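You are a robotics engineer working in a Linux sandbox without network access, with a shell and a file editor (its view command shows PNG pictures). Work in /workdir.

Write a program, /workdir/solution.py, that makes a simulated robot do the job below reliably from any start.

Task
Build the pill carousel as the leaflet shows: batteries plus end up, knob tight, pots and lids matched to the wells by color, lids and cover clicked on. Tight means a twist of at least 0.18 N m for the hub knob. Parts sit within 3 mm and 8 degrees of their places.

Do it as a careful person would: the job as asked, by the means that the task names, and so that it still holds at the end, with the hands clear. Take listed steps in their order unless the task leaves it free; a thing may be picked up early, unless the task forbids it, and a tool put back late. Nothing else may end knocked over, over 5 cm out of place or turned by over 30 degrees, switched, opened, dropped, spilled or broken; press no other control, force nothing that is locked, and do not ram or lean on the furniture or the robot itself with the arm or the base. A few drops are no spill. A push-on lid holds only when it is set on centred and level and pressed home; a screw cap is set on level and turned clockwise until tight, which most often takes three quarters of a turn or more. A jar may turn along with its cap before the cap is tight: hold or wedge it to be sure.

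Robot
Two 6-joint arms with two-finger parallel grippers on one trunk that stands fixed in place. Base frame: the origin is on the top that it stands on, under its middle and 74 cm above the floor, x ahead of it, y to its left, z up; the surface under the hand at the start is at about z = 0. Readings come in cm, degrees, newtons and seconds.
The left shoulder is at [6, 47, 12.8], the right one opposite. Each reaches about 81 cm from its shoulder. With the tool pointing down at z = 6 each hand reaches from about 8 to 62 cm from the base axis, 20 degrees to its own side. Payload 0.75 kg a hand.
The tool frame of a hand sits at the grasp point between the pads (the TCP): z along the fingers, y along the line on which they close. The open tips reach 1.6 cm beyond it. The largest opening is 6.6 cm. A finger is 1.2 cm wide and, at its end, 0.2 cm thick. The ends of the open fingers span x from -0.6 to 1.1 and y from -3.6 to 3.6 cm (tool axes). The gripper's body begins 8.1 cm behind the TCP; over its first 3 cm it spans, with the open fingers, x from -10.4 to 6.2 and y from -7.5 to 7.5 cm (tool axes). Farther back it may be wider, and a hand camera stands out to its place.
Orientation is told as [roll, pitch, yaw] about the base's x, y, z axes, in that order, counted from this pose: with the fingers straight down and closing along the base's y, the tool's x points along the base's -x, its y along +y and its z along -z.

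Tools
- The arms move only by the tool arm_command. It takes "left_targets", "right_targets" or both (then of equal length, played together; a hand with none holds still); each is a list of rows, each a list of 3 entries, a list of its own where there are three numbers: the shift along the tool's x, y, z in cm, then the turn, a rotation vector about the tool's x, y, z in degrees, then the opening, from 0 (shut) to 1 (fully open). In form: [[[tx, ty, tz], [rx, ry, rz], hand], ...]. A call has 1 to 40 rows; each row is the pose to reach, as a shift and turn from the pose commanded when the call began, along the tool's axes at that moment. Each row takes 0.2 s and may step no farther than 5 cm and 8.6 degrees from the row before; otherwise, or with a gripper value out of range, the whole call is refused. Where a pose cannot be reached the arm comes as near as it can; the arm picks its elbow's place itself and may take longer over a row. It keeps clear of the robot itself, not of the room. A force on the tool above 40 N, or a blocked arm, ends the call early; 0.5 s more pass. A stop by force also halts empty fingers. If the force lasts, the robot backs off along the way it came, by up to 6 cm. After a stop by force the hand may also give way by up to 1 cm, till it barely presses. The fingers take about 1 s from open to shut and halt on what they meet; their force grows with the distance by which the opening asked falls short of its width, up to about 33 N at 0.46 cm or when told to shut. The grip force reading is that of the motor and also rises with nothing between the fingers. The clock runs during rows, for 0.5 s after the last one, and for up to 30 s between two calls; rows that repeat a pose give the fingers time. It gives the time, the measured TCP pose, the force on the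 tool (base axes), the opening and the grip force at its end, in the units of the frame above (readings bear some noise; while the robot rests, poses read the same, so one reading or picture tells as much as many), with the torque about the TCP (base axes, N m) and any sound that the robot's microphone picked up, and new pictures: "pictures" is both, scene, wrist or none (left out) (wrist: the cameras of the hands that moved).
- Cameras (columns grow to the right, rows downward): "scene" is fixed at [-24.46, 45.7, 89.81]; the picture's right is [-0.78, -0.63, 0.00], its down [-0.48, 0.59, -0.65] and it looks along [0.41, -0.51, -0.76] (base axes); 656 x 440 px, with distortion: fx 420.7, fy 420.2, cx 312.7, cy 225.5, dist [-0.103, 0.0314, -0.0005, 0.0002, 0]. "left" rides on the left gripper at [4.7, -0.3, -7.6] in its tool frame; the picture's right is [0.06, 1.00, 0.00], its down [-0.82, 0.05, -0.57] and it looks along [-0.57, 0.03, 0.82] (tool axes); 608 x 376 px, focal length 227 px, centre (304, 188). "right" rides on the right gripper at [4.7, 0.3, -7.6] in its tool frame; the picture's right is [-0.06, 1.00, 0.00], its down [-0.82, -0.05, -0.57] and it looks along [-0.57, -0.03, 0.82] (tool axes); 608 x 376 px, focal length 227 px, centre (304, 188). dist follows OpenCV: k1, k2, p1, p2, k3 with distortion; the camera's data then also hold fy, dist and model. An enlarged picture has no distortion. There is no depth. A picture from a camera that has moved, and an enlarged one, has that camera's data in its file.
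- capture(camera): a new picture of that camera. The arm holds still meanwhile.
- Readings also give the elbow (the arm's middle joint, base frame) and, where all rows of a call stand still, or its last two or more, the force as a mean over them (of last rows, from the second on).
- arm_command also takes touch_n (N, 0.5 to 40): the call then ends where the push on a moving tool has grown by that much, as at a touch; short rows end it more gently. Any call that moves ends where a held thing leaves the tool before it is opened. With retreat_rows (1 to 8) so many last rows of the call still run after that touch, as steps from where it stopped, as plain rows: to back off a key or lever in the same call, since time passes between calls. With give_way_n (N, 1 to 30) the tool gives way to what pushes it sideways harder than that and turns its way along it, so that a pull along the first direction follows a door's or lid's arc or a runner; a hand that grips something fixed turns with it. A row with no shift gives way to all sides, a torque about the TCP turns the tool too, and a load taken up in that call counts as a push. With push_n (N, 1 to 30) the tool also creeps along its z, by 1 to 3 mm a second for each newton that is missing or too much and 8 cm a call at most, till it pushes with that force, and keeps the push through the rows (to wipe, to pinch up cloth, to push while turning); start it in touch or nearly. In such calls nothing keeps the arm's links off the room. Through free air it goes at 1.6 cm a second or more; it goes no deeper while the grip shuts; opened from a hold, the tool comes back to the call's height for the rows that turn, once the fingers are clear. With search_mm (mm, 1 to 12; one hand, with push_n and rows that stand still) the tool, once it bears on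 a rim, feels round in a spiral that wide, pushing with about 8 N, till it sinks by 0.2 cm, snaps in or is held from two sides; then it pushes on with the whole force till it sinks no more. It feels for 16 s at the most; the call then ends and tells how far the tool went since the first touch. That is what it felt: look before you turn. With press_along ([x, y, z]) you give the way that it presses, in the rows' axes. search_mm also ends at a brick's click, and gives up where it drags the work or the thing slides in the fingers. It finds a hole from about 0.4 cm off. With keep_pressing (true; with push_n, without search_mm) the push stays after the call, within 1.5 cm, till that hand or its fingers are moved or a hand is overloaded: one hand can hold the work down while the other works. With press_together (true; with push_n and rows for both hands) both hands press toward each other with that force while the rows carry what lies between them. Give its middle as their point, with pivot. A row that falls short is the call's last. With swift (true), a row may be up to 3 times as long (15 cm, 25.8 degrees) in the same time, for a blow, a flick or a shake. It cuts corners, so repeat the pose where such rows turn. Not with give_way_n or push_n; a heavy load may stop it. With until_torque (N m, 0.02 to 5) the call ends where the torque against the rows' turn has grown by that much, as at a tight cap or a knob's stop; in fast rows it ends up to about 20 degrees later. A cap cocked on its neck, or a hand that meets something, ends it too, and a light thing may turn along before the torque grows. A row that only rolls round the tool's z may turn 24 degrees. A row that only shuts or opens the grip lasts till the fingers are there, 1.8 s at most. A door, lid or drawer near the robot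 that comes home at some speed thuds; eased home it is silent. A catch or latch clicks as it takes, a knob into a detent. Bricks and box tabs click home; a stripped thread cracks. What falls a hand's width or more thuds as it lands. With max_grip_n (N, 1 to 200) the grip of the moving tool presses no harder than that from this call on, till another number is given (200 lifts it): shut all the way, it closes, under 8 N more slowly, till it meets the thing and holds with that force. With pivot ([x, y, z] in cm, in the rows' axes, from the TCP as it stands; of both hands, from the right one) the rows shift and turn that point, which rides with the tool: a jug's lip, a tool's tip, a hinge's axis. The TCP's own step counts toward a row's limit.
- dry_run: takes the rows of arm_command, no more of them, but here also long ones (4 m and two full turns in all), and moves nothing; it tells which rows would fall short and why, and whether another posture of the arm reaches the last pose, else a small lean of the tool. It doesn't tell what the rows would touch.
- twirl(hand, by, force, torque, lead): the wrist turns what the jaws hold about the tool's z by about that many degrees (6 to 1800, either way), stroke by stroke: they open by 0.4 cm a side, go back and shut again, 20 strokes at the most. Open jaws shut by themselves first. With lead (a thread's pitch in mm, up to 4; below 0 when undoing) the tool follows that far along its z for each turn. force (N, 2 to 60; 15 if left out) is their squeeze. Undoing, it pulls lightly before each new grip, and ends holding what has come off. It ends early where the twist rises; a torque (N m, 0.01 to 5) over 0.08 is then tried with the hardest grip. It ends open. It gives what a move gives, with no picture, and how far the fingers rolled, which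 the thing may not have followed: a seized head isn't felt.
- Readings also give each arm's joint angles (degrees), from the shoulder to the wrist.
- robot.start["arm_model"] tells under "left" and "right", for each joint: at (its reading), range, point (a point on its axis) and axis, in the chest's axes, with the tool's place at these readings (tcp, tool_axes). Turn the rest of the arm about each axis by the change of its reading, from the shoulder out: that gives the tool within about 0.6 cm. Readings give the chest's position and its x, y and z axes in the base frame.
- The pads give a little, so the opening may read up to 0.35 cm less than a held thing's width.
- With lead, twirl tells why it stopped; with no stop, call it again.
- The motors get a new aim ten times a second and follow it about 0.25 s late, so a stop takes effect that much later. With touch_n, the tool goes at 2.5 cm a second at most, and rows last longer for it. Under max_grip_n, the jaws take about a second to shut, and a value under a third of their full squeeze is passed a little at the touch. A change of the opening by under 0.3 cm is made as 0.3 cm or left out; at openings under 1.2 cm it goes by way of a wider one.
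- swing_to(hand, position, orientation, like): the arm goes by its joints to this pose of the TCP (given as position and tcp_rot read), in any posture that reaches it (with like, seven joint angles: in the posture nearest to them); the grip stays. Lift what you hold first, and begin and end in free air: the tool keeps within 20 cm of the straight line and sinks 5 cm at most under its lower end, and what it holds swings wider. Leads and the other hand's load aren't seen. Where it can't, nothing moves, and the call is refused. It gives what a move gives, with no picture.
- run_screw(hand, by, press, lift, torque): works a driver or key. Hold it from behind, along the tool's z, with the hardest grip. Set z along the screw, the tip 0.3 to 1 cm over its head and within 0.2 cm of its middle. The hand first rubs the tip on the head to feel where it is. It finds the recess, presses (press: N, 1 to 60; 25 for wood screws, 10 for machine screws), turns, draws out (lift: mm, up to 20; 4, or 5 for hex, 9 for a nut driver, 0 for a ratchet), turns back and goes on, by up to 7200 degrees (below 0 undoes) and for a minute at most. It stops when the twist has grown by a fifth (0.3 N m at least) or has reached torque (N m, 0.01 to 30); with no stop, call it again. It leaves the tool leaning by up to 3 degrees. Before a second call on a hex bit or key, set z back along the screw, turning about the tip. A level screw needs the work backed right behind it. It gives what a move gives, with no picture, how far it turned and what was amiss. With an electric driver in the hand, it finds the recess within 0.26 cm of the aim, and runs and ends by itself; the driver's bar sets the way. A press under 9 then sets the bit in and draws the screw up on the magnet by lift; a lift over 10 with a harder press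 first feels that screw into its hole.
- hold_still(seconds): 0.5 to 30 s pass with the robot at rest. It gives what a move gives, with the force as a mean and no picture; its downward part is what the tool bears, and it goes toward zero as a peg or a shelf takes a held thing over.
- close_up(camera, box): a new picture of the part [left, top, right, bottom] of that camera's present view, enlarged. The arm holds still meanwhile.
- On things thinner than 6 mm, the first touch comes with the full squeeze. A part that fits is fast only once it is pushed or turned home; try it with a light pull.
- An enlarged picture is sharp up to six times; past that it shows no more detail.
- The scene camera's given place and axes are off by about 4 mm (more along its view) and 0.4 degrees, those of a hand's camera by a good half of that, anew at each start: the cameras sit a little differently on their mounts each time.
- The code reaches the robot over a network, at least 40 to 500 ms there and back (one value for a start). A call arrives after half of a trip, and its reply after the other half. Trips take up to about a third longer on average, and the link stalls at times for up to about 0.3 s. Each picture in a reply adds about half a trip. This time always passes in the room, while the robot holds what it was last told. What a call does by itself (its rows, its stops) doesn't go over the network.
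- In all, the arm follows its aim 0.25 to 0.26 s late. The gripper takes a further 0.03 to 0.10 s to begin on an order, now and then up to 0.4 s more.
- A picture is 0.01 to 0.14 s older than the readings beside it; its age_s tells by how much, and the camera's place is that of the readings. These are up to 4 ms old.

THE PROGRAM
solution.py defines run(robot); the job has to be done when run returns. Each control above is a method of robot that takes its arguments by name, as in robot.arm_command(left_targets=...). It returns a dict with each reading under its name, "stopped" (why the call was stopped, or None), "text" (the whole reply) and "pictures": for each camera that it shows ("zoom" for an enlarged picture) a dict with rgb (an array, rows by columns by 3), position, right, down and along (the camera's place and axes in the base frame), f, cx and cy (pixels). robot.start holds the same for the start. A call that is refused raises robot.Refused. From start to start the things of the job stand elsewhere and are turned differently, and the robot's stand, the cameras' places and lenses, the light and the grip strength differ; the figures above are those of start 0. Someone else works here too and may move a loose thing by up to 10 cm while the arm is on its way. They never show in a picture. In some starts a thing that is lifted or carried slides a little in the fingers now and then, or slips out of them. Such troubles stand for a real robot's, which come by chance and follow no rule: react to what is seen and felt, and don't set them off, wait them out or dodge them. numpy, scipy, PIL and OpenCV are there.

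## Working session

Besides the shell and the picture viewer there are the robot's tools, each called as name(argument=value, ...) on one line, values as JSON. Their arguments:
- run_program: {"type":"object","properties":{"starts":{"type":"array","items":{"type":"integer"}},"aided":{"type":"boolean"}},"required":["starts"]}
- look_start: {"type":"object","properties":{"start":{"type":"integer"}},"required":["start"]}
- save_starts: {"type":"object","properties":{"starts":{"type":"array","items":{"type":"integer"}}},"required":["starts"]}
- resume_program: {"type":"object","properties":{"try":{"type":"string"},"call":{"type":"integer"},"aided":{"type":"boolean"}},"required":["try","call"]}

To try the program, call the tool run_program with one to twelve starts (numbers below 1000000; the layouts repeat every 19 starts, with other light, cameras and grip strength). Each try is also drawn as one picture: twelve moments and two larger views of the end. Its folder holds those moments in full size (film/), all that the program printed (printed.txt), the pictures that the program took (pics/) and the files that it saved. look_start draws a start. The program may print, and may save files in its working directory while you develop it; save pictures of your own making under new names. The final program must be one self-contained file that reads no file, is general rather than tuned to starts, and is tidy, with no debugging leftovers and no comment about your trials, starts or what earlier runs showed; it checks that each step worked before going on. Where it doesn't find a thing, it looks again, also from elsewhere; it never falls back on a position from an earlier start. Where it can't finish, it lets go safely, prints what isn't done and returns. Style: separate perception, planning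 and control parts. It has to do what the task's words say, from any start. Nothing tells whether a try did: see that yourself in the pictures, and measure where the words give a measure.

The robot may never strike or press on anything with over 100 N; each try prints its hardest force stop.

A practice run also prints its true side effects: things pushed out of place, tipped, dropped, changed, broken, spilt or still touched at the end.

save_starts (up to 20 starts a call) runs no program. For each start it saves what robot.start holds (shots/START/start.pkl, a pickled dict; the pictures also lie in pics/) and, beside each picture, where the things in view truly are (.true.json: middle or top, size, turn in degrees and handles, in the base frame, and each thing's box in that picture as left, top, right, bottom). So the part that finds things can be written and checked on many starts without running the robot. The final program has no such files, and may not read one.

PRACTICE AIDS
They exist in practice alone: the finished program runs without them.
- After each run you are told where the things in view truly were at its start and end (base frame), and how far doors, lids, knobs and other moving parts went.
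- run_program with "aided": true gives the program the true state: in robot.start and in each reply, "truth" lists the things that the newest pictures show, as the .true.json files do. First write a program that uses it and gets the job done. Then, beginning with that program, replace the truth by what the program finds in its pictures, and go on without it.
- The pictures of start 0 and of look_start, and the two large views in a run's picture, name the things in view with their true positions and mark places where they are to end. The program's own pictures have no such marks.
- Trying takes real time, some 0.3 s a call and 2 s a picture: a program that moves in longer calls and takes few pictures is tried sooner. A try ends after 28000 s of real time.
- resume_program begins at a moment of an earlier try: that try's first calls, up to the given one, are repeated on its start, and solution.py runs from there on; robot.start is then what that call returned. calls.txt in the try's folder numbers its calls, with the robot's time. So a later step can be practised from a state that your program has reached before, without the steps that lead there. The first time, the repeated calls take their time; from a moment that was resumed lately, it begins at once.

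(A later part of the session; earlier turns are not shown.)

```bash
cd /workdir; cat src/d_fit.py; cat tools/harness.py tools/build.py tools/sumr.py tools/ed.py
```

```text
# ======================================================================================
# Perception: fitting a shape's edges to a picture.
# ======================================================================================

TABLE_DEPTH, TABLE_SIDE = 72.0, 72.0
VAGUE, RESTING, FIRM = (6, 6, 6, 2, 2, 2), (1.5, 1.5, 4, 1.5, 1.5, 0.4), (0.6, 0.6, 2, 0.3, 0.3, 0.15)


class View:
    """A picture without distortion, and the camera that took it."""

    def __init__(self, picture, source=None, gap=None):
        self.source, self.gap = source, gap
        self.rgb = np.ascontiguousarray(picture['rgb'])
        self.f, self.centre = picture['f'], np.array([picture['cx'], picture['cy']])
        self.height, self.width = self.rgb.shape[:2]
        axes = np.array([picture['right'], picture['down'], picture['along']], float).T
        self.read_camera = pose(Rotation.from_matrix(axes).as_matrix(), picture['position'])
        self.camera = self.read_camera
        self.lab = cv2.cvtColor(self.rgb.astype(np.float32) / 255, cv2.COLOR_RGB2Lab)
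        self.smooth = cv2.GaussianBlur(self.lab, (0, 0), 0.8)
        self.blockers = []
        self._edge_maps = {}

    @property
    def eye(self):
        return self.camera[:3, 3]

    def project(self, points):
        local = carry(inverse(self.camera), points)
        return self.centre + self.f * local[..., :2] / np.maximum(local[..., 2:], 0.1)

    def rays(self, pixels):
        flat = (np.asarray(pixels, float) - self.centre) / self.f
        return np.concatenate([flat, np.ones_like(flat[..., :1])], -1) @ self.camera[:3, :3].T

    def on_level(self, pixels, z):
        rays = self.rays(pixels)
        return self.eye + rays * (z - self.eye[2]) / np.minimum(rays[..., 2:], -1e-3)

    def inside(self, pixels, border=2):
        return np.all((pixels > border) & (pixels < np.array([self.width, self.height]) - border), -1)

    def pixel_size(self, point):
        return max(carry(inverse(self.camera), point)[2], 1.0) / self.f

    def sample(self, image, pixels):
        grid = (np.asarray(pixels) - 0.5).astype(np.float32).reshape(len(pixels), -1, 2)
        values = cv2.remap(image, grid, None, cv2.INTER_LINEAR, borderMode=cv2.BORDER_REPLICATE)
        return values.reshape(*np.shape(pixels)[:-1], *image.shape[2:])

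    def shows(self, points, others=()):
        """Which points lie in the picture and behind none of the (shape, pose) pairs."""
        seen = self.inside(self.project(points))
        for shape, frame in itertools.chain(self.blockers, others):
            if seen.any():
                back = inverse(frame)
                seen[seen] = ~shape.hides(carry(back, points[seen]), carry(back, self.eye), 0.08)
        return seen

    def edge_maps(self, scale):
        """For each of eight directions, how strong an edge runs that way within `scale` pixels."""
        if scale not in self._edge_maps:
            small = cv2.resize(self.lab, None, fx=1 / scale, fy=1 / scale, interpolation=cv2.INTER_AREA)
            small = cv2.GaussianBlur(small, (0, 0), 0.6)
            gx, gy = (cv2.Sobel(small, cv2.CV_32F, *order) / 8 for order in ((1, 0), (0, 1)))
            xx, yy, xy = (gx * gx).sum(2), (gy * gy).sum(2), (gx * gy).sum(2)
            power = np.sqrt((xx - yy) ** 2 + 4 * xy ** 2)
            normal = 0.5 * np.arctan2(2 * xy, xx - yy)
            strength = power / (power + 9)
            maps = [strength * np.exp(4 * (np.cos(2 * (normal - k * np.pi / 8)) - 1)) for k in range(8)]
            maps = [cv2.GaussianBlur(m.astype(np.float32), (0, 0), 0.7) for m in maps]
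            maps = [m - 0.7 * cv2.blur(m, (11, 11)) for m in maps]
            self._edge_maps[scale] = np.pad(np.array(maps), ((0, 0), (1, 1), (1, 1)))
        return self._edge_maps[scale]

    def edge_strength(self, x, y, depth, directions, scale):
        """The edge maps at points that are given in the camera's axes."""
        maps, zoom = self.edge_maps(scale), np.float32(self.f / scale) / np.maximum(depth, np.float32(0.1))
        columns = np.clip(np.float32(self.centre[0] / scale + 1) + x * zoom, 0, maps.shape[2] - 1).astype(np.int32)
        rows = np.clip(np.float32(self.centre[1] / scale + 1) + y * zoom, 0, maps.shape[1] - 1).astype(np.int32)
        return maps[directions, rows, columns]

    def has_edges(self, points, pixels):
        """Which points are in sight and have a fair share of edges within so many pixels."""
        strong = (self.edge_maps(2).max(0) > 0.2).astype(np.float32)
        size = int(pixels * 1.3) | 1
        near = cv2.blur(strong, (size, size)) * size
        return self.shows(points) & (self.sample(near, self.project(points) / 2 + 1) > 2.5)


class Fit:
    """A pose, the share of the shape's visible edges that the picture bears out, and the pose's information."""

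    def __init__(self, frame, support=0.0, count=0, information=None):
        self.pose, self.support, self.count, self.information = frame, support, count, information


def visible_edges(view, shape, frame, others=(), spacing=4.0):
    """The shape's edge points that the view shows, their pixels and the edges' normals in the picture."""
    eye = carry(inverse(frame), view.eye)
    local, along = shape.edges(eye, max(spacing * view.pixel_size(frame[:3, 3]), 0.05))
    keep = ~shape.hides(local, eye)
    keep[keep] = view.shows(carry(frame, local[keep]), others)
    local, along = local[keep], along[keep]
    pixels = view.project(carry(frame, local))
    tangents = unit(view.project(carry(frame, local + 0.01 * along)) - pixels + 1e-12)
    return local, pixels, np.c_[-tangents[:, 1], tangents[:, 0]]


def edge_candidates(view, pixels, normals, reach):
    """Along each normal: where edges of that direction lie and how much each one counts."""
    steps = np.arange(-reach - 1, reach + 1.01, 0.5)
    line = pixels[:, None] + steps[None, :, None] * normals[:, None]
    aside = np.c_[normals[:, 1], -normals[:, 0]][:, None]
    left, middle, right = (view.sample(view.smooth, line + k * aside) for k in (-1.2, 0, 1.2))
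    profile = (left + middle + right) / 3
    across = np.linalg.norm(profile[:, 2:] - profile[:, :-2], axis=2)
    along = np.linalg.norm(right - left, axis=2)[:, 1:-1] / 2.4
    before, peak, after = across[:, :-2], across[:, 1:-1], across[:, 2:]
    is_edge = (peak > before) & (peak >= after) & (peak > 1.0) & (along[:, 1:-1] < 0.5 * peak + 0.3)
    offsets = steps[2:-2] + 0.25 * (before - after) / np.minimum(before - 2 * peak + after, -1e-6)
    return np.where(is_edge, offsets, 0), is_edge * peak ** 2 / (peak ** 2 + 6)


def refine(view, shape, frame, slack, others=(), reach=5.0, prior=None):
    """Pull the shape's edges onto the picture's.

    `slack` holds the standard deviations (three turns, three shifts, base axes) of the pose about `prior`.
    """
    prior = frame if prior is None else prior
    stiffness = np.diag(1 / np.square(slack))
    support, count, information = 0.0, 0, np.zeros((6, 6))
    grain = max(1.0, 0.025 / view.pixel_size(frame[:3, 3]))
    for width in grain * np.geomspace(reach / 2, 0.6, 6):
        local, pixels, normals = visible_edges(view, shape, frame, others)
        count = len(local)
        if count < 10:
            return Fit(frame)
        offsets, weights = edge_candidates(view, pixels, normals, math.ceil(3 * width))
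        for _ in range(3):
            points = carry(frame, local)
            now = view.project(points)
            misses = offsets - ((now - pixels) * normals).sum(1)[:, None]
            likely = weights * np.exp(-0.5 * (misses / width) ** 2)
            total = likely.sum(1)
            miss = (likely * misses).sum(1) / np.maximum(total, 1e-9)
            trust = weights.max(1) * total / (total + 0.15)
            pull = np.stack([((view.project(points + 1e-3 * axis) - now) * normals).sum(1) for axis in np.eye(3)], 1) / 1e-3
            jacobian = np.c_[np.radians(np.cross(points - frame[:3, 3], pull)), pull]
            information = jacobian.T @ (jacobian * trust[:, None]) / (1 + width) ** 2
            strain = np.r_[turn_vector(frame[:3, :3] @ prior[:3, :3].T), frame[:3, 3] - prior[:3, 3]]
            step = np.linalg.solve(information + stiffness,
                                   jacobian.T @ (trust * miss) / (1 + width) ** 2 - stiffness @ strain)
            frame = pose(turn(step[:3]) @ frame[:3, :3], frame[:3, 3] + step[3:])
        support = float((weights * np.exp(-0.5 * (misses / (0.9 * grain)) ** 2)).max(1).mean())
    return Fit(frame, support, count, information)


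def sweep(view, shape, frame, radius, others=(), keep=3):
    """The best matches of the shape within `radius` cm of its pose, across the line of sight."""
    middle = frame[:3, 3]
    sight = unit(middle - view.eye)
    span = np.linalg.norm(middle - view.eye)
    pixel = view.pixel_size(middle)
    scale = int(np.clip(round(radius / pixel / 25), 1, 4))
    local, pixels, normals = visible_edges(view, shape, frame, others, 2.5 * scale)
    if len(local) < 10:
        return []
    chosen = np.linspace(0, len(local) - 1, min(len(local), 250)).astype(int)
    bins = np.round(np.arctan2(normals[chosen, 1], normals[chosen, 0]) * 8 / np.pi).astype(int) % 8
    side = unit(np.cross(view.camera[:3, 1], sight))
    steps = np.arange(-radius, radius + 1e-6, scale * pixel)
    grid = np.stack(np.meshgrid(steps, steps), -1).reshape(-1, 2)
    swings = turn(np.degrees(grid / span) @ np.array([side, np.cross(sight, side)]))
    seen = (view.camera[:3, :3].T @ swings).astype(np.float32) @ (carry(frame, local[chosen]) - view.eye).T.astype(np.float32)
    scores = view.edge_strength(seen[:, 0], seen[:, 1], seen[:, 2], bins, scale).mean(1).reshape(len(steps), len(steps))
    peaks = np.flatnonzero(scores >= cv2.dilate(scores, np.ones((5, 5))))
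    best = peaks[np.argsort(-scores.flat[peaks])[:keep]]
    return [(scores.flat[k], pose(swings[k] @ frame[:3, :3], view.eye + swings[k] @ (middle - view.eye)), scale)
            for k in best]


def match(view, shape, frames, radius, slack, others=()):
    """The best fit of the shape within `radius` cm of any of these poses."""
    starts = sorted(((*start, frame) for frame in frames for start in sweep(view, shape, frame, radius, others)),
                    key=lambda start: -start[0])
    fits = [polish(view, shape, start, scale, slack, others, frame) for score, start, scale, frame in starts[:3]
            if score > 0.7 * starts[0][0]]
    return max(fits, key=lambda fit: fit.support, default=Fit(frames[0]))


def polish(view, shape, frame, scale, slack, others=(), prior=None):
    prior = frame if prior is None else prior
    rough = refine(view, shape, frame, slack, others, 2.5 * scale + 2, prior)
    return refine(view, shape, rough.pose, slack, others, 3.0, prior)


def verify(view, shape, frame, others=(), strays=(), margin=0.07):
    """A fit that keeps close to the pose unless a free one is better by the margin, and whether it did keep close.

    If neither is good, free ones are also begun from the stray poses; these must be better by twice the margin.
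    """
    firm = match(view, shape, [frame], 0.5, FIRM, others)
    free = polish(view, shape, firm.pose, 1, VAGUE, others)
    if len(strays) and max(firm.support, free.support) < 0.55:
        stray = match(view, shape, strays, 1.0, VAGUE, others)
        free = stray if stray.support > max(firm.support + 2 * margin, free.support) else free
    note('     verify firm', firm.support, 'free', free.support)  #dev
    return (free, False) if free.support > firm.support + margin else (firm, True)


def share_in_sight(view, shape, frame, others=()):
    """How much shows of those edges that face the camera."""
    eye = carry(inverse(frame), view.eye)
    local, _ = shape.edges(eye, 0.5)
    return float(view.shows(carry(frame, local[~shape.hides(local, eye)]), others).mean())


def comb(view, kind, attitude, is_free, keep):
    """The best matches of a resting part anywhere on the free table."""
    tile, period = max(8.0, 1.5 * kind.radius), 360 if is_lying(attitude) else kind.period or 1
    found = []
    for x, y in itertools.product(np.arange(tile / 2, TABLE_DEPTH, tile), np.arange(tile / 2 - TABLE_SIDE, TABLE_SIDE, tile)):
        middle = np.array([x, y, attitude[2, 3]])
        pixel = view.pixel_size(middle)
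        if not 8 < kind.radius / pixel < view.width or not view.inside(view.project(middle), -0.7 * tile / pixel):
            continue
        scale = int(np.clip(kind.radius / pixel / 15, 2, 5))
        steps = np.arange(-tile / 2, tile / 2, scale * pixel)
        shifts = np.c_[np.stack(np.meshgrid(steps, steps), -1).reshape(-1, 2), np.zeros(len(steps) ** 2)]
        likely = is_free(middle + shifts) & view.has_edges(middle + shifts + UP * kind.height / 2, kind.radius / pixel)
        for yaw in np.arange(0, period, max(3.0, min(12.0, 60 * scale * pixel / kind.radius))) if likely.any() else ():
            frame = standing(x, y, 0, yaw) @ attitude
            if kind is LEAFLET and (abs(wrap(yaw)) > 45 or x < 30):
                continue
            scores = np.zeros((len(steps), len(steps)), np.float32)
            scores.flat[likely] = match_scores(view, kind.shape, frame, shifts[likely], scale)
            peaks = np.flatnonzero((scores >= cv2.dilate(scores, np.ones((7, 7)))) & (scores > 0.12))
            found += [(scores.flat[k], shifted(frame, shifts[k]), scale) for k in peaks[np.argsort(-scores.flat[peaks])[:3]]]
    best = []
    for _, frame, scale in sorted(found, key=lambda match: -match[0]):
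        if len(best) < keep and all(distance(frame, other) > 1.5 or abs(wrap(yaw_of(frame) - yaw_of(other))) > 25 for other, _ in best):
            best.append((frame, scale))
    return best


def match_scores(view, shape, frame, shifts, scale):
    """How well the picture's edges match the shape's, for each shift of its pose."""
    eye = carry(inverse(frame), view.eye)
    local, along = shape.edges(eye, 2.5 * scale * view.pixel_size(frame[:3, 3]))
    chosen = np.flatnonzero(~shape.hides(local, eye))
    chosen = chosen[::1 + len(chosen) // 100]
    if not len(chosen):
        return 0
    points = carry(frame, local[chosen])
    tangents = view.project(points + 0.01 * along[chosen] @ frame[:3, :3].T) - view.project(points)
    bins = np.round(np.arctan2(tangents[:, 0], -tangents[:, 1]) * 8 / np.pi).astype(int) % 8
    seen = (shifts @ view.camera[:3, :3]).astype(np.float32)[:, None] + carry(inverse(view.camera), points).astype(np.float32)
    return view.edge_strength(seen[..., 0], seen[..., 1], seen[..., 2], bins, scale).mean(1)


def tint(view, points):
    """Hue, saturation and brightness of the more colourful half of these points, or None if there are too few."""
    if len(points) < 4:
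        return None
    rgb = view.sample(view.rgb, view.project(points)).astype(np.float32) / 255
    saturation = np.ptp(rgb, axis=1) / (rgb.max(1) + 0.1)
    middle = np.median(rgb[saturation >= np.median(saturation)], axis=0)
    return cv2.cvtColor(middle[None, None], cv2.COLOR_RGB2HSV)[0, 0]


def skin_tint(view, kind, frame, others=()):
    """The tint of what shows of a part, taken a little inside its outline."""
    skin = kind.skin[~kind.shape.hides(kind.skin, carry(inverse(frame), view.eye))]
    skin = skin[view.shows(carry(frame, skin), others)]
    return tint(view, carry(frame, skin * [0.8, 0.8, 1]))


# ---------------------------------------------------------------- development harness
import pickle as _pickle, time as _time, traceback as _traceback, os as _os
np.set_printoptions(precision=2, suppress=True, linewidth=200)


class _Recorder:
    def __init__(self, robot):
        self._robot, self.start, self.Refused = robot, robot.start, robot.Refused
        self.log, self.pictures, self.clock = [('start', {}, self._strip(robot.start))], 0, _time.time()
        self.file = open('notes.txt', 'w')

    def _strip(self, reply):
        kept = dict(reply)
        kept['pictures'] = {k: {a: b for a, b in v.items() if a != 'rgb'} for k, v in (reply.get('pictures') or {}).items()}
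        return kept

    def __getattr__(self, name):
        def call(**arguments):
            try:
                reply = getattr(self._robot, name)(**arguments)
            except self.Refused as error:
                self.log.append((name, arguments, {'refused': str(error)}))
                note('REFUSED', name, error)
                raise
            self.log.append((name, arguments, self._strip(reply)))
            self.pictures += bool(reply.get('pictures'))
            if reply.get('stopped'):
                note('STOPPED', reply['stopped'])
            return reply
        return call

    def save(self):
        _pickle.dump(self.log, open('log.pkl', 'wb'))


_REC = None


def note(*words):
    if _REC is not None:
        words = [f'{w:.2f}' if isinstance(w, float) else str(w) for w in words]
        print(f'[{len(_REC.log) - 1} p{_REC.pictures} {_time.time() - _REC.clock:.0f}s]', *words, file=_REC.file, flush=True)


def run(robot):
    global _REC
    _REC = _Recorder(robot)
    try:
        _main(_REC)
    except Exception:
        note(_traceback.format_exc())
        print('CRASH', _traceback.format_exc()[-150:])
    finally:
        note('END cpu', _time.process_time())
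        _REC.save()


RESUME = None


def checkpoint(job, name):
    world = job.world
    index = lambda p: None if p is None else world.parts.index(p)
    state = dict(mean=world.belief.mean, spread=world.belief.spread, parked=job.parked, move=job.move and dict(vars(job.move), take=vars(job.move.take), leave=vars(job.move.leave)),
                 hold=world.hold and dict(vars(world.hold), part=index(world.hold.part)),
                 slots={k if isinstance(k, str) else index(k): v for k, v in world.belief.slots.items()},
                 parts=[{k: index(v) if k == 'carrier' else v for k, v in vars(p).items() if k != 'kind'} for p in world.parts],
                 arms={h: {k: v for k, v in vars(a).items() if k not in ('link', 'belief')} for h, a in job.arms.items()})
    number = len(_REC.log) - 1 + (RESUME[1] if RESUME else 0)
    _pickle.dump(state, open(f'ck_{number}.pkl', 'wb'))
    note('CHECKPOINT', number, name)


def restore(job):
    if RESUME:
        state, world = _pickle.load(open(f'/workdir/runs/{RESUME[0]}/ck_{RESUME[1]}.pkl', 'rb')), job.world
        world.belief.mean, world.belief.spread, job.parked = state['mean'], state['spread'], state['parked']
        world.belief.slots = {k if isinstance(k, str) else world.parts[k]: v for k, v in state['slots'].items()}
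        for part, values in zip(world.parts, state['parts']):
            vars(part).update(values)
            part.carrier = None if values.get('carrier') is None else world.parts[values['carrier']]
        h, m = state.get('hold'), state['move']
        world.hold = h and Hold(**dict(h, part=world.parts[h['part']]))
        job.move = m and Move(**dict(m, take=Grasp(**m['take']), leave=Grasp(**m['leave'])))
        for hand, values in state['arms'].items():
            vars(job.arms[hand]).update(values)
        first = _pickle.load(open(f'/workdir/shots/{int(RESUME[0].split("start")[1].split("_")[0]) % 19}/start.pkl', 'rb'))
        job.eyes.lenses = {source: View(picture) for source, picture in first['pictures'].items()}
"""build.py final | build.py dev [experiment.py] [run:call]"""
import sys, glob, re
text=''.join(open(f).read() for f in sorted(glob.glob('/workdir/src/*.py')))
if sys.argv[1]=='final':
    text=''.join(l for l in text.splitlines(True) if not l.rstrip().endswith('#dev'))
else:
    text="import os; os.environ['OMP_NUM_THREADS']=os.environ['OPENBLAS_NUM_THREADS']='1'\n"+text.replace('def run(robot):','def _main(robot):')+open('/workdir/tools/harness.py').read()
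    for f in sys.argv[2:]:
        if ':' in f: text+='\nRESUME = (%r, %s)\n'%tuple(f.split(':'))
        else: text+='\n\n'+open(f).read()
compile(text,'solution','exec'); open('/workdir/solution.py','w').write(text); print(len(text.splitlines()),'lines')
"""short account of runs: sumr.py PREFIX..."""
import sys,glob,re,collections
for pre in sys.argv[1:]:
  for d in sorted(glob.glob(f'/workdir/runs/{pre}*')):
    try: L=open(d+'/notes.txt').read().split('\n')
    except Exception: print(d,'no notes'); continue
    s=int(re.search(r'start(\d+)',d).group(1))
    ev=[l for l in L if re.search(r'MISHAP|SEARCH|STOPPED|REFUSED|Trouble:|Error|LOST \[.+\]|SLID',l) and 'twist' not in l and 'torque' not in l]
    print('==',d.split('/')[-1],'L',s%19,'moves',sum('MOVE' in l for l in L),[l for l in L if 'END' in l][-1:],open(d+'/printed.txt').read().strip()[-200:])
    for l in ev[:24]: print('   ',l[:170])
    if len(ev)>24: print('    ...',len(ev))
    print('   ',[l[l.index('INSPECT'):] for l in L if 'INSPECT' in l][-3:],'nip',max([float(re.findall(r'\[([^\]]*)\]',l)[1].split(',')[2]) for l in L if '  nip ' in l]+[0]),'snaps',sum('press' in l and 'snap' in l for l in L),'forces',collections.Counter(l.split('press ')[1].split()[0] for l in L if '  press ' in l).most_common())
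def sub(f,a,b):
    f='/workdir/src/'+f; s=open(f).read(); assert s.count(a)==1,(f,s.count(a),a); open(f,'w').write(s.replace(a,b))
def span(f,a,b,new):
    """replace from a up to (not including) b"""
    f='/workdir/src/'+f; s=open(f).read(); assert s.count(a)==1,(f,s.count(a),a); i=s.index(a); j=s.index(b,i+len(a)) if b else len(s); open(f,'w').write(s[:i]+new+s[j:])
```

```bash
cd /workdir; cp -r src bak/src_07; cat tools/k1.py; ls runs | tail -15; grep -n "nip\|stroke\|STOPPED" runs/025_start57/notes.txt | cut -c1-200; grep -n "nip\|stroke\|STOPPED\|MISHAP" runs/025_start59/notes.txt | cut -c1-200 | head -60; cat exp/knob.py
```

```text
import pickle,re,glob,sys
for d in sorted(sum((glob.glob(f'/workdir/runs/{p}*') for p in sys.argv[1:]),[])):
    log=pickle.load(open(d+'/log.pkl','rb'))
    ks=[i for i,(n,a,r) in enumerate(log) if 'until_torque' in a]
    if not ks: continue
    h='left' if 'left_targets' in log[ks[0]][1] else 'right'
    g=lambda i,k:log[i][2].get(h+'_'+k)
    print('==',d.split('/')[-1],h,'grip',g(ks[0]-1,'finger_force'),'first',g(ks[0]-1,'position'))
    print('   strokes z',[g(i,'position')[2] for i in ks]); print('   gap',[g(i,'finger_gap') for i in ks],'Fz',[g(i,'contact_force')[2] for i in ks],'Tz',[g(i,'ft_torque')[2] for i in ks])
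    k=next(i for i in ks if log[i][2].get('stopped'))
    print('   total turn',round(sum(abs(g(i,'joint angles')[-1]-g(i-1,'joint angles')[-1]) for i in ks if i<=k)))
    print('   after',[(g(i,'ft_torque')[2],g(i,'joint angles')[-1],g(i,'contact_force')[2],g(i,'position')[2],g(i,'finger_gap')) for i in range(k,k+14) if g(i,'position') and g(i,'position')[2]<10])
020_start27
020_start31
021_start19
022_start31
023_start31
024_start31
025_start57
025_start58
025_start59
025_start60
025_start62
025_start66
025_start72
025_start74
026_start59
375:[216 p54 445s]    stroke z [26.11  3.48  6.79] [-0.21, -0.08, 0.14] 3.20
377:[222 p54 463s]    stroke z [25.87  3.73  6.75] [-0.14, 0.02, 0.13] 3.30
379:[228 p54 480s]    stroke z [26.09  3.57  6.68] [-0.12, -0.04, 0.13] 3.17
381:[234 p54 497s]    stroke z [26.1   3.56  6.44] [0.24, -0.09, 0.1] 3.30
383:[240 p54 511s]    stroke z [26.09  3.62  6.38] [0.22, -0.09, 0.05] 3.20
385:[246 p54 529s]    stroke z [26.04  3.61  6.35] [-0.02, -0.06, 0.08] 3.30
387:[252 p54 547s]    stroke z [25.99  3.67  6.19] [0.14, -0.02, 0.11] 3.20
389:[258 p54 563s] STOPPED stopped in row 11 (left hand): the torque grew by the amount asked; the commanded pose is now the measured one
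390:[260 p54 566s]    nip [0.18, -0.03, 0.33] 1.77 3.17 
391:[261 p54 567s]    nip [0.04, 0.19, 0.42] 2.04 3.17 
392:[262 p54 568s]    nip [0.21, -0.03, 0.43] 1.63 3.17 
393:[263 p54 569s]    nip [0.14, 0.25, 0.43] 2.04 3.17 
394:[264 p54 571s]    nip [0.12, 0.22, 0.46] 1.93 3.17 
325:[167 p45 405s]    stroke z [23.26  6.15  6.81] [-0.19, 0.17, 0.18] 3.31
327:[173 p45 425s]    stroke z [23.25  6.2   6.92] [-0.03, 0.08, 0.16] 3.20
329:[179 p45 439s]    stroke z [23.13  6.42  6.79] [-0.13, -0.02, 0.16] 3.28
331:[185 p45 460s]    stroke z [23.34  6.29  6.51] [0.11, -0.05, 0.14] 3.24
333:[191 p45 476s]    stroke z [23.29  6.25  6.46] [0.09, -0.01, 0.12] 3.24
335:[197 p45 490s]    stroke z [23.35  6.24  6.47] [0.1, -0.11, 0.14] 3.28
337:[203 p45 507s]    stroke z [23.22  6.32  6.31] [-0.32, 0.04, 0.15] 3.20
339:[209 p45 521s] STOPPED stopped in row 12 (left hand): the torque grew by the amount asked; the commanded pose is now the measured one
340:[211 p45 525s]    nip [-0.19, 0.05, 0.26] 1.72 3.20 
341:[212 p45 526s]    nip [0.06, 0.13, 0.24] 1.54 3.20 
342:[213 p45 528s]    nip [0.1, 0.1, 0.27] 1.54 3.20 
343:[214 p45 529s]    nip [0.19, 0.15, 0.26] 1.57 3.20 
344:[215 p45 531s]    nip [0.18, 0.1, 0.29] 1.56 3.20 
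345:[216 p45 532s]    nip [0.11, 0.1, 0.22] 1.66 3.20 
346:[217 p45 534s]    nip [-0.15, -0.05, 0.31] 1.65 3.16 
347:[218 p45 535s]    nip [0.21, 0.12, 0.29] 1.59 3.16 
348:[219 p45 536s]    nip [-0.15, 0.03, 0.28] 1.51 3.16 
350:[225 p45 545s] STOPPED stopped in row 3 (left hand): the torque grew by the amount asked; the commanded pose is now the measured one
351:[227 p45 550s] STOPPED stopped in row 1 (left hand): the held thing left the tool; the commanded pose is now the measured one
352:[227 p45 550s] MISHAP stopped in row 1 (left hand): the held thing left the tool; the commanded pose is now the measured one 
def _main(robot):
    def show(tag, r):
        c = robot.capture(camera='left')
        t = {x['name']: x['yaw'] for x in c['truth'] if x['name'] in ('hub knob', 'carousel base', 'day wheel')}
        note(tag, 'T', r['left_ft_torque'][2], 'J6', r['left_joint angles'][-1], 'gap', r['left_finger_gap'], t)
    roll = lambda a, **k: robot.arm_command(left_targets=[[[0, 0, 0], [0, 0, a], 0]], **k)
    show('stop', robot.start)
    roll(1, max_grip_n=200)
    for k in range(9):
        r = roll(1)
        if k % 3 == 2: show(k, r)
    for k in range(14):
        show(('3deg', k), roll(3))
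```

```bash
cd /workdir; cat runs/026_start59/notes.txt | cut -c1-220; cat runs/026_start59/printed.txt; python tools/k1.py 025 | cut -c1-700
```

```text
[1 p1 1s] stop T -0.24 J6 -26.10 gap 3.24 {'carousel base': -16.0, 'day wheel': -16.0}
[6 p2 7s] 2 T 0.25 J6 -28.70 gap 3.20 {'carousel base': -16.0, 'day wheel': -16.0}
[10 p3 11s] 5 T 0.25 J6 -31.60 gap 3.16 {'carousel base': -16.0, 'day wheel': -16.0}
[14 p4 16s] 8 T 0.26 J6 -34.60 gap 3.16 {'carousel base': -16.0, 'day wheel': -16.0}
[16 p5 18s] ('3deg', 0) T 0.40 J6 -37.60 gap 3.16 {'carousel base': -16.0, 'day wheel': -16.0}
[18 p6 20s] ('3deg', 1) T 0.38 J6 -40.60 gap 3.16 {'carousel base': -16.0, 'day wheel': -16.0}
[20 p7 22s] ('3deg', 2) T 0.46 J6 -43.40 gap 3.16 {'carousel base': -16.0, 'day wheel': -16.0}
[22 p8 24s] ('3deg', 3) T 0.43 J6 -46.20 gap 3.16 {'carousel base': -16.0, 'day wheel': -16.0}
[24 p9 26s] ('3deg', 4) T 0.52 J6 -49.50 gap 3.16 {'carousel base': -16.0, 'day wheel': -16.0}
[26 p10 28s] ('3deg', 5) T 0.54 J6 -51.90 gap 3.16 {'carousel base': -16.0, 'day wheel': -16.0}
[28 p11 30s] ('3deg', 6) T 0.56 J6 -55.10 gap 3.16 {'carousel base': -16.0, 'day wheel': -16.0}
[30 p12 33s] ('3deg', 7) T 0.69 J6 -58.10 gap 3.16 {'carousel base': -16.0, 'day wheel': -16.0}
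[32 p13 36s] ('3deg', 8) T 0.65 J6 -61.10 gap 3.16 {'carousel base': -16.0, 'day wheel': -16.0}
[34 p14 39s] ('3deg', 9) T 0.72 J6 -63.90 gap 3.20 {'carousel base': -16.0, 'day wheel': -16.0}
[36 p15 41s] ('3deg', 10) T 0.72 J6 -66.70 gap 3.20 {'carousel base': -16.0, 'day wheel': -16.0}
[38 p16 44s] ('3deg', 11) T 0.70 J6 -69.80 gap 3.24 {'carousel base': -16.0, 'day wheel': -16.0}
[40 p17 47s] ('3deg', 12) T 0.65 J6 -73.00 gap 3.24 {'carousel base': -16.0, 'day wheel': -16.0}
[42 p18 49s] ('3deg', 13) T 0.34 J6 -76.40 gap 3.20 {'carousel base': -16.0, 'day wheel': -16.0}
[42 p18 49s] END cpu 1.24
== 025_start57 left grip 31.2 first [25.72, 3.9, 9.13]
   strokes z [9.06, 9.03, 8.95, 8.71, 8.65, 8.62, 8.46, 8.54]
   gap [3.2, 3.3, 3.17, 3.3, 3.2, 3.3, 3.2, 3.2] Fz [2.1, -0.3, 0.4, -0.5, -0.9, 0.4, 0.3, 3.0] Tz [0.14, 0.13, 0.13, 0.1, 0.05, 0.08, 0.11, -0.33]
   total turn 2161
   after [(-0.33, -27.3, 3.0, 8.54, 3.2), (0.06, -27.1, 3.1, 8.54, 3.17), (0.33, -27.5, 2.1, 8.54, 3.17), (0.42, -28.2, 1.5, 8.54, 3.17), (0.43, -29.7, 3.5, 8.54, 3.17), (0.43, -30.3, 2.3, 8.53, 3.17), (0.46, -31.4, 3.4, 8.53, 3.17), (-0.33, -31.1, -8.1, 8.54, 3.17), (-0.07, -30.7, -4.1, 8.84, 4.58)]
== 025_start58 left grip 32.8 first [32.92, 10.99, 8.87]
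   strokes z [8.8, 8.75, 8.66, 8.6, 8.35, 8.26, 8.22, 8.17]
   gap [3.23, 3.26, 3.17, 3.3, 3.17, 3.25, 3.22, 3.18] Fz [6.3, -0.7, -0.3, 0.8, 0.6, 0.6, 0.9, 2.4] Tz [0.11, 0.14, 0.1, 0.07, 0.09, 0.1, 0.15, -0.44]
   total turn 2169
   after [(-0.44, -42.6, 2.4, 8.17, 3.18), (0.01, -42.2, 2.2, 8.17, 3.14), (0.32, -42.4, 2.3, 8.17, 3.14), (0.35, -43.1, 2.3, 8.16, 3.14), (0.48, -44.4, 0.9, 8.16, 3.14), (-0.5, -44.1, -2.0, 8.17, 3.14), (-0.13, -43.4, -3.1, 8.6, 4.64)]
== 025_start59 left grip 28.0 first [23.3, 5.74, 9.2]
   strokes z [9.14, 9.25, 9.12, 8.84, 8.79, 8.8, 8.64, 8.49, 9.08]
   gap [3.31, 3.2, 3.28, 3.24, 3.24, 3.28, 3.2, 3.24, 3.08] Fz [2.7, -0.2, -0.1, 0.1, -0.2, -0.4, -0.1, 0.4, -0.1] Tz [0.18, 0.16, 0.16, 0.14, 0.12, 0.14, 0.15, -0.22, -0.33]
   total turn 2151
   after [(-0.22, -26.1, 0.4, 8.49, 3.24), (-0.03, -26.0, 0.9, 8.49, 3.2), (0.26, -26.3, -0.7, 8.49, 3.2), (0.24, -27.6, 0.4, 8.49, 3.2), (0.27, -28.6, -0.6, 8.49, 3.2), (0.26, -29.5, 1.1, 8.49, 3.2), (0.29, -30.5, 1.7, 8.49, 3.2), (0.22, -31.5, 1.3, 8.49, 3.2), (0.31, -32.4, 0.4, 8.49, 3.16), (0.29, -33.6, 3.6, 8.49, 3.16), (0.28, -34.5, 0.0, 8.49, 3.16), (-0.23, -34.0, -7.3, 8.49, 3.16), (-0.08, -33.9, -4.7, 8.9, 4.68), (-0.11, 154.4, -2.3, 9.15, 4.68)]
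== 025_start60 left grip 32.7 first [37.5, 9.36, 8.95]
   strokes z [8.86, 8.82, 8.74, 8.7, 8.45, 8.44, 8.28, 8.27]
   gap [3.17, 3.3, 3.23, 3.2, 3.3, 3.2, 3.3, 3.2] Fz [0.5, 1.4, 0.3, -0.5, 0.4, -0.6, -0.1, 1.3] Tz [0.12, 0.13, 0.17, 0.12, 0.21, 0.11, 0.12, -0.43]
   total turn 2155
   after [(-0.43, -26.5, 1.3, 8.27, 3.2), (0.01, -26.1, 0.6, 8.27, 3.17), (0.41, -26.2, 1.7, 8.27, 3.17), (0.47, -27.5, 0.5, 8.27, 3.17), (-0.39, -27.4, -10.0, 8.26, 3.17), (-0.15, -26.8, -4.8, 8.68, 4.65)]
== 025_start62 right grip 26.1 first [35.91, -8.54, 9.48]
   strokes z [9.43, 9.42, 9.28, 9.23, 9.13, 8.91, 8.92, 8.8]
   gap [3.28, 3.19, 3.31, 3.16, 3.25, 3.22, 3.19, 3.25] Fz [4.4, -0.4, -0.7, 0.6, -0.5, -1.4, 0.1, 1.5] Tz [0.14, 0.15, 0.2, 0.13, 0.1, 0.16, 0.16, -0.29]
   total turn 2153
   after [(-0.29, 21.5, 1.5, 8.8, 3.25), (0.0, 21.3, 3.1, 8.8, 3.22), (0.43, 21.5, 1.7, 8.8, 3.22), (0.56, 22.4, 2.0, 8.8, 3.22), (-0.31, 22.3, -10.7, 8.81, 3.22), (-0.09, 21.6, -5.1, 9.2, 4.61), (0.08, -3.0, -0.4, 5.89, 5.51), (0.0, -2.8, -2.1, 3.65, 5.51)]
== 025_start66 left grip 24.1 first [34.31, 9.41, 8.91]
   strokes z [8.85, 8.79, 8.76, 8.54, 8.5, 8.4, 8.27, 8.18]
   gap [3.3, 3.2, 3.27, 3.27, 3.23, 3.3, 3.17, 3.17] Fz [5.8, 0.9, -0.6, 0.0, 0.7, 0.5, 0.6, 1.5] Tz [0.13, 0.09, 0.12, 0.14, 0.13, 0.1, 0.13, -0.39]
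   total turn 2170
   after [(-0.39, -46.1, 1.5, 8.18, 3.17), (0.01, -45.7, -0.4, 8.18, 3.14), (0.39, -45.8, -0.7, 8.18, 3.14), (0.41, -46.8, 0.4, 8.18, 3.14), (0.44, -47.7, -0.3, 8.18, 3.14), (0.53, -48.6, 0.1, 8.18, 3.14), (-0.36, -48.1, -7.2, 8.17, 3.14), (-0.08, -47.3, -3.4, 8.58, 4.65)]
== 025_start72 left grip 32.9 first [29.84, 13.14, 9.05]
   strokes z [8.99, 8.91, 8.87, 8.75, 8.69, 8.58, 8.4, 8.38]
   gap [3.3, 3.18, 3.3, 3.18, 3.3, 3.21, 3.18, 3.18] Fz [6.8, 0.0, 0.1, -0.5, 0.6, -0.9, 0.2, 0.2] Tz [0.16, 0.19, 0.09, 0.12, 0.14, 0.13, 0.16, -0.35]
   total turn 2172
   after [(-0.35, -55.3, 0.2, 8.38, 3.18), (0.04, -55.1, 3.2, 8.37, 3.18), (0.37, -55.2, 2.2, 8.37, 3.18), (0.39, -56.2, 1.7, 8.37, 3.18), (0.45, -57.2, 1.4, 8.37, 3.18), (-0.36, -57.1, -7.5, 8.37, 3.18), (-0.11, -56.2, -2.8, 8.64, 4.68)]
== 025_start74 left grip 32.8 first [34.04, 9.26, 9.13]
   strokes z [9.08, 9.13, 8.96, 8.79, 8.75, 8.45, 8.41, 8.36]
   gap [3.26, 3.25, 3.2, 3.3, 3.18, 3.3, 3.17, 3.17] Fz [6.0, -0.8, 0.5, -0.1, -1.2, 0.8, 0.1, 1.6] Tz [0.17, 0.15, 0.15, 0.19, 0.16, 0.17, 0.11, -0.4]
   total turn 2164
   after [(-0.4, -42.6, 1.6, 8.36, 3.17), (-0.03, -42.4, 1.3, 8.36, 3.14), (0.39, -42.5, 2.3, 8.36, 3.14), (0.42, -43.6, 1.0, 8.36, 3.14), (0.5, -44.7, 0.8, 8.36, 3.14), (-0.32, -44.7, -10.1, 8.36, 3.14), (0.03, -43.9, -4.6, 8.71, 4.64)]
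```

```bash
cd /workdir; grep -l "" runs/*/notes.txt | wc -l; grep -H -B3 "STOPPED.*left the tool" runs/*/notes.txt | cut -c1-190 | grep -v "verify\|observe" | head -80; grep -H "SLID" runs/02[0-5]*/notes.txt | cut -c1-220 | head -30
```

```text
62
runs/025_start59/notes.txt-[219 p45 536s]    nip [-0.15, 0.03, 0.28] 1.51 3.16 
runs/025_start59/notes.txt-[223 p45 542s]    slide off [ 0.04 -0.15  0.57] F [0.3, -4.4, -3.2]
runs/025_start59/notes.txt-[225 p45 545s] STOPPED stopped in row 3 (left hand): the torque grew by the amount asked; the commanded pose is now the measured one
runs/025_start59/notes.txt:[227 p45 550s] STOPPED stopped in row 1 (left hand): the held thing left the tool; the commanded pose is now the measured one
--
runs/025_start66/notes.txt-[151 p41 299s]    line up 0 [ 0.08 -0.09]
runs/025_start66/notes.txt-[152 p41 300s]    slide off [-0.13 -0.07 -0.06] F [-2.4, 0.4, -1.0]
runs/025_start66/notes.txt-[153 p41 301s]    gripped wheel gap 3.07 23.90 off [-0.18 -0.02 -0.04]
runs/025_start66/notes.txt:[154 p41 304s] STOPPED stopped in row 6 (left hand): the held thing left the tool; the commanded pose is now the measured one
```

```bash
cd /workdir; ls runs | sed 's/_start/ /' | awk '{a[$1]=a[$1]" "$2} END {for (k in a) print k, a[k]}' | sort
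```

```text
002  0
003  13
004  14
005  14
006  0 1 2 3 4 5 6 7 8 9
007  13 14 16 17
008  14
009  0
010  14
011  14
012  14
013  1 22 43
014  1 22
015  14 2 6
016  6
017  24 27 30 35
018  19 20 21 23 26 28 29 31 34 36 37 41
019  19
020  19 20 27 31
021  19
022  31
023  31
024  31
025  57 58 59 60 62 66 72 74
026  59
```

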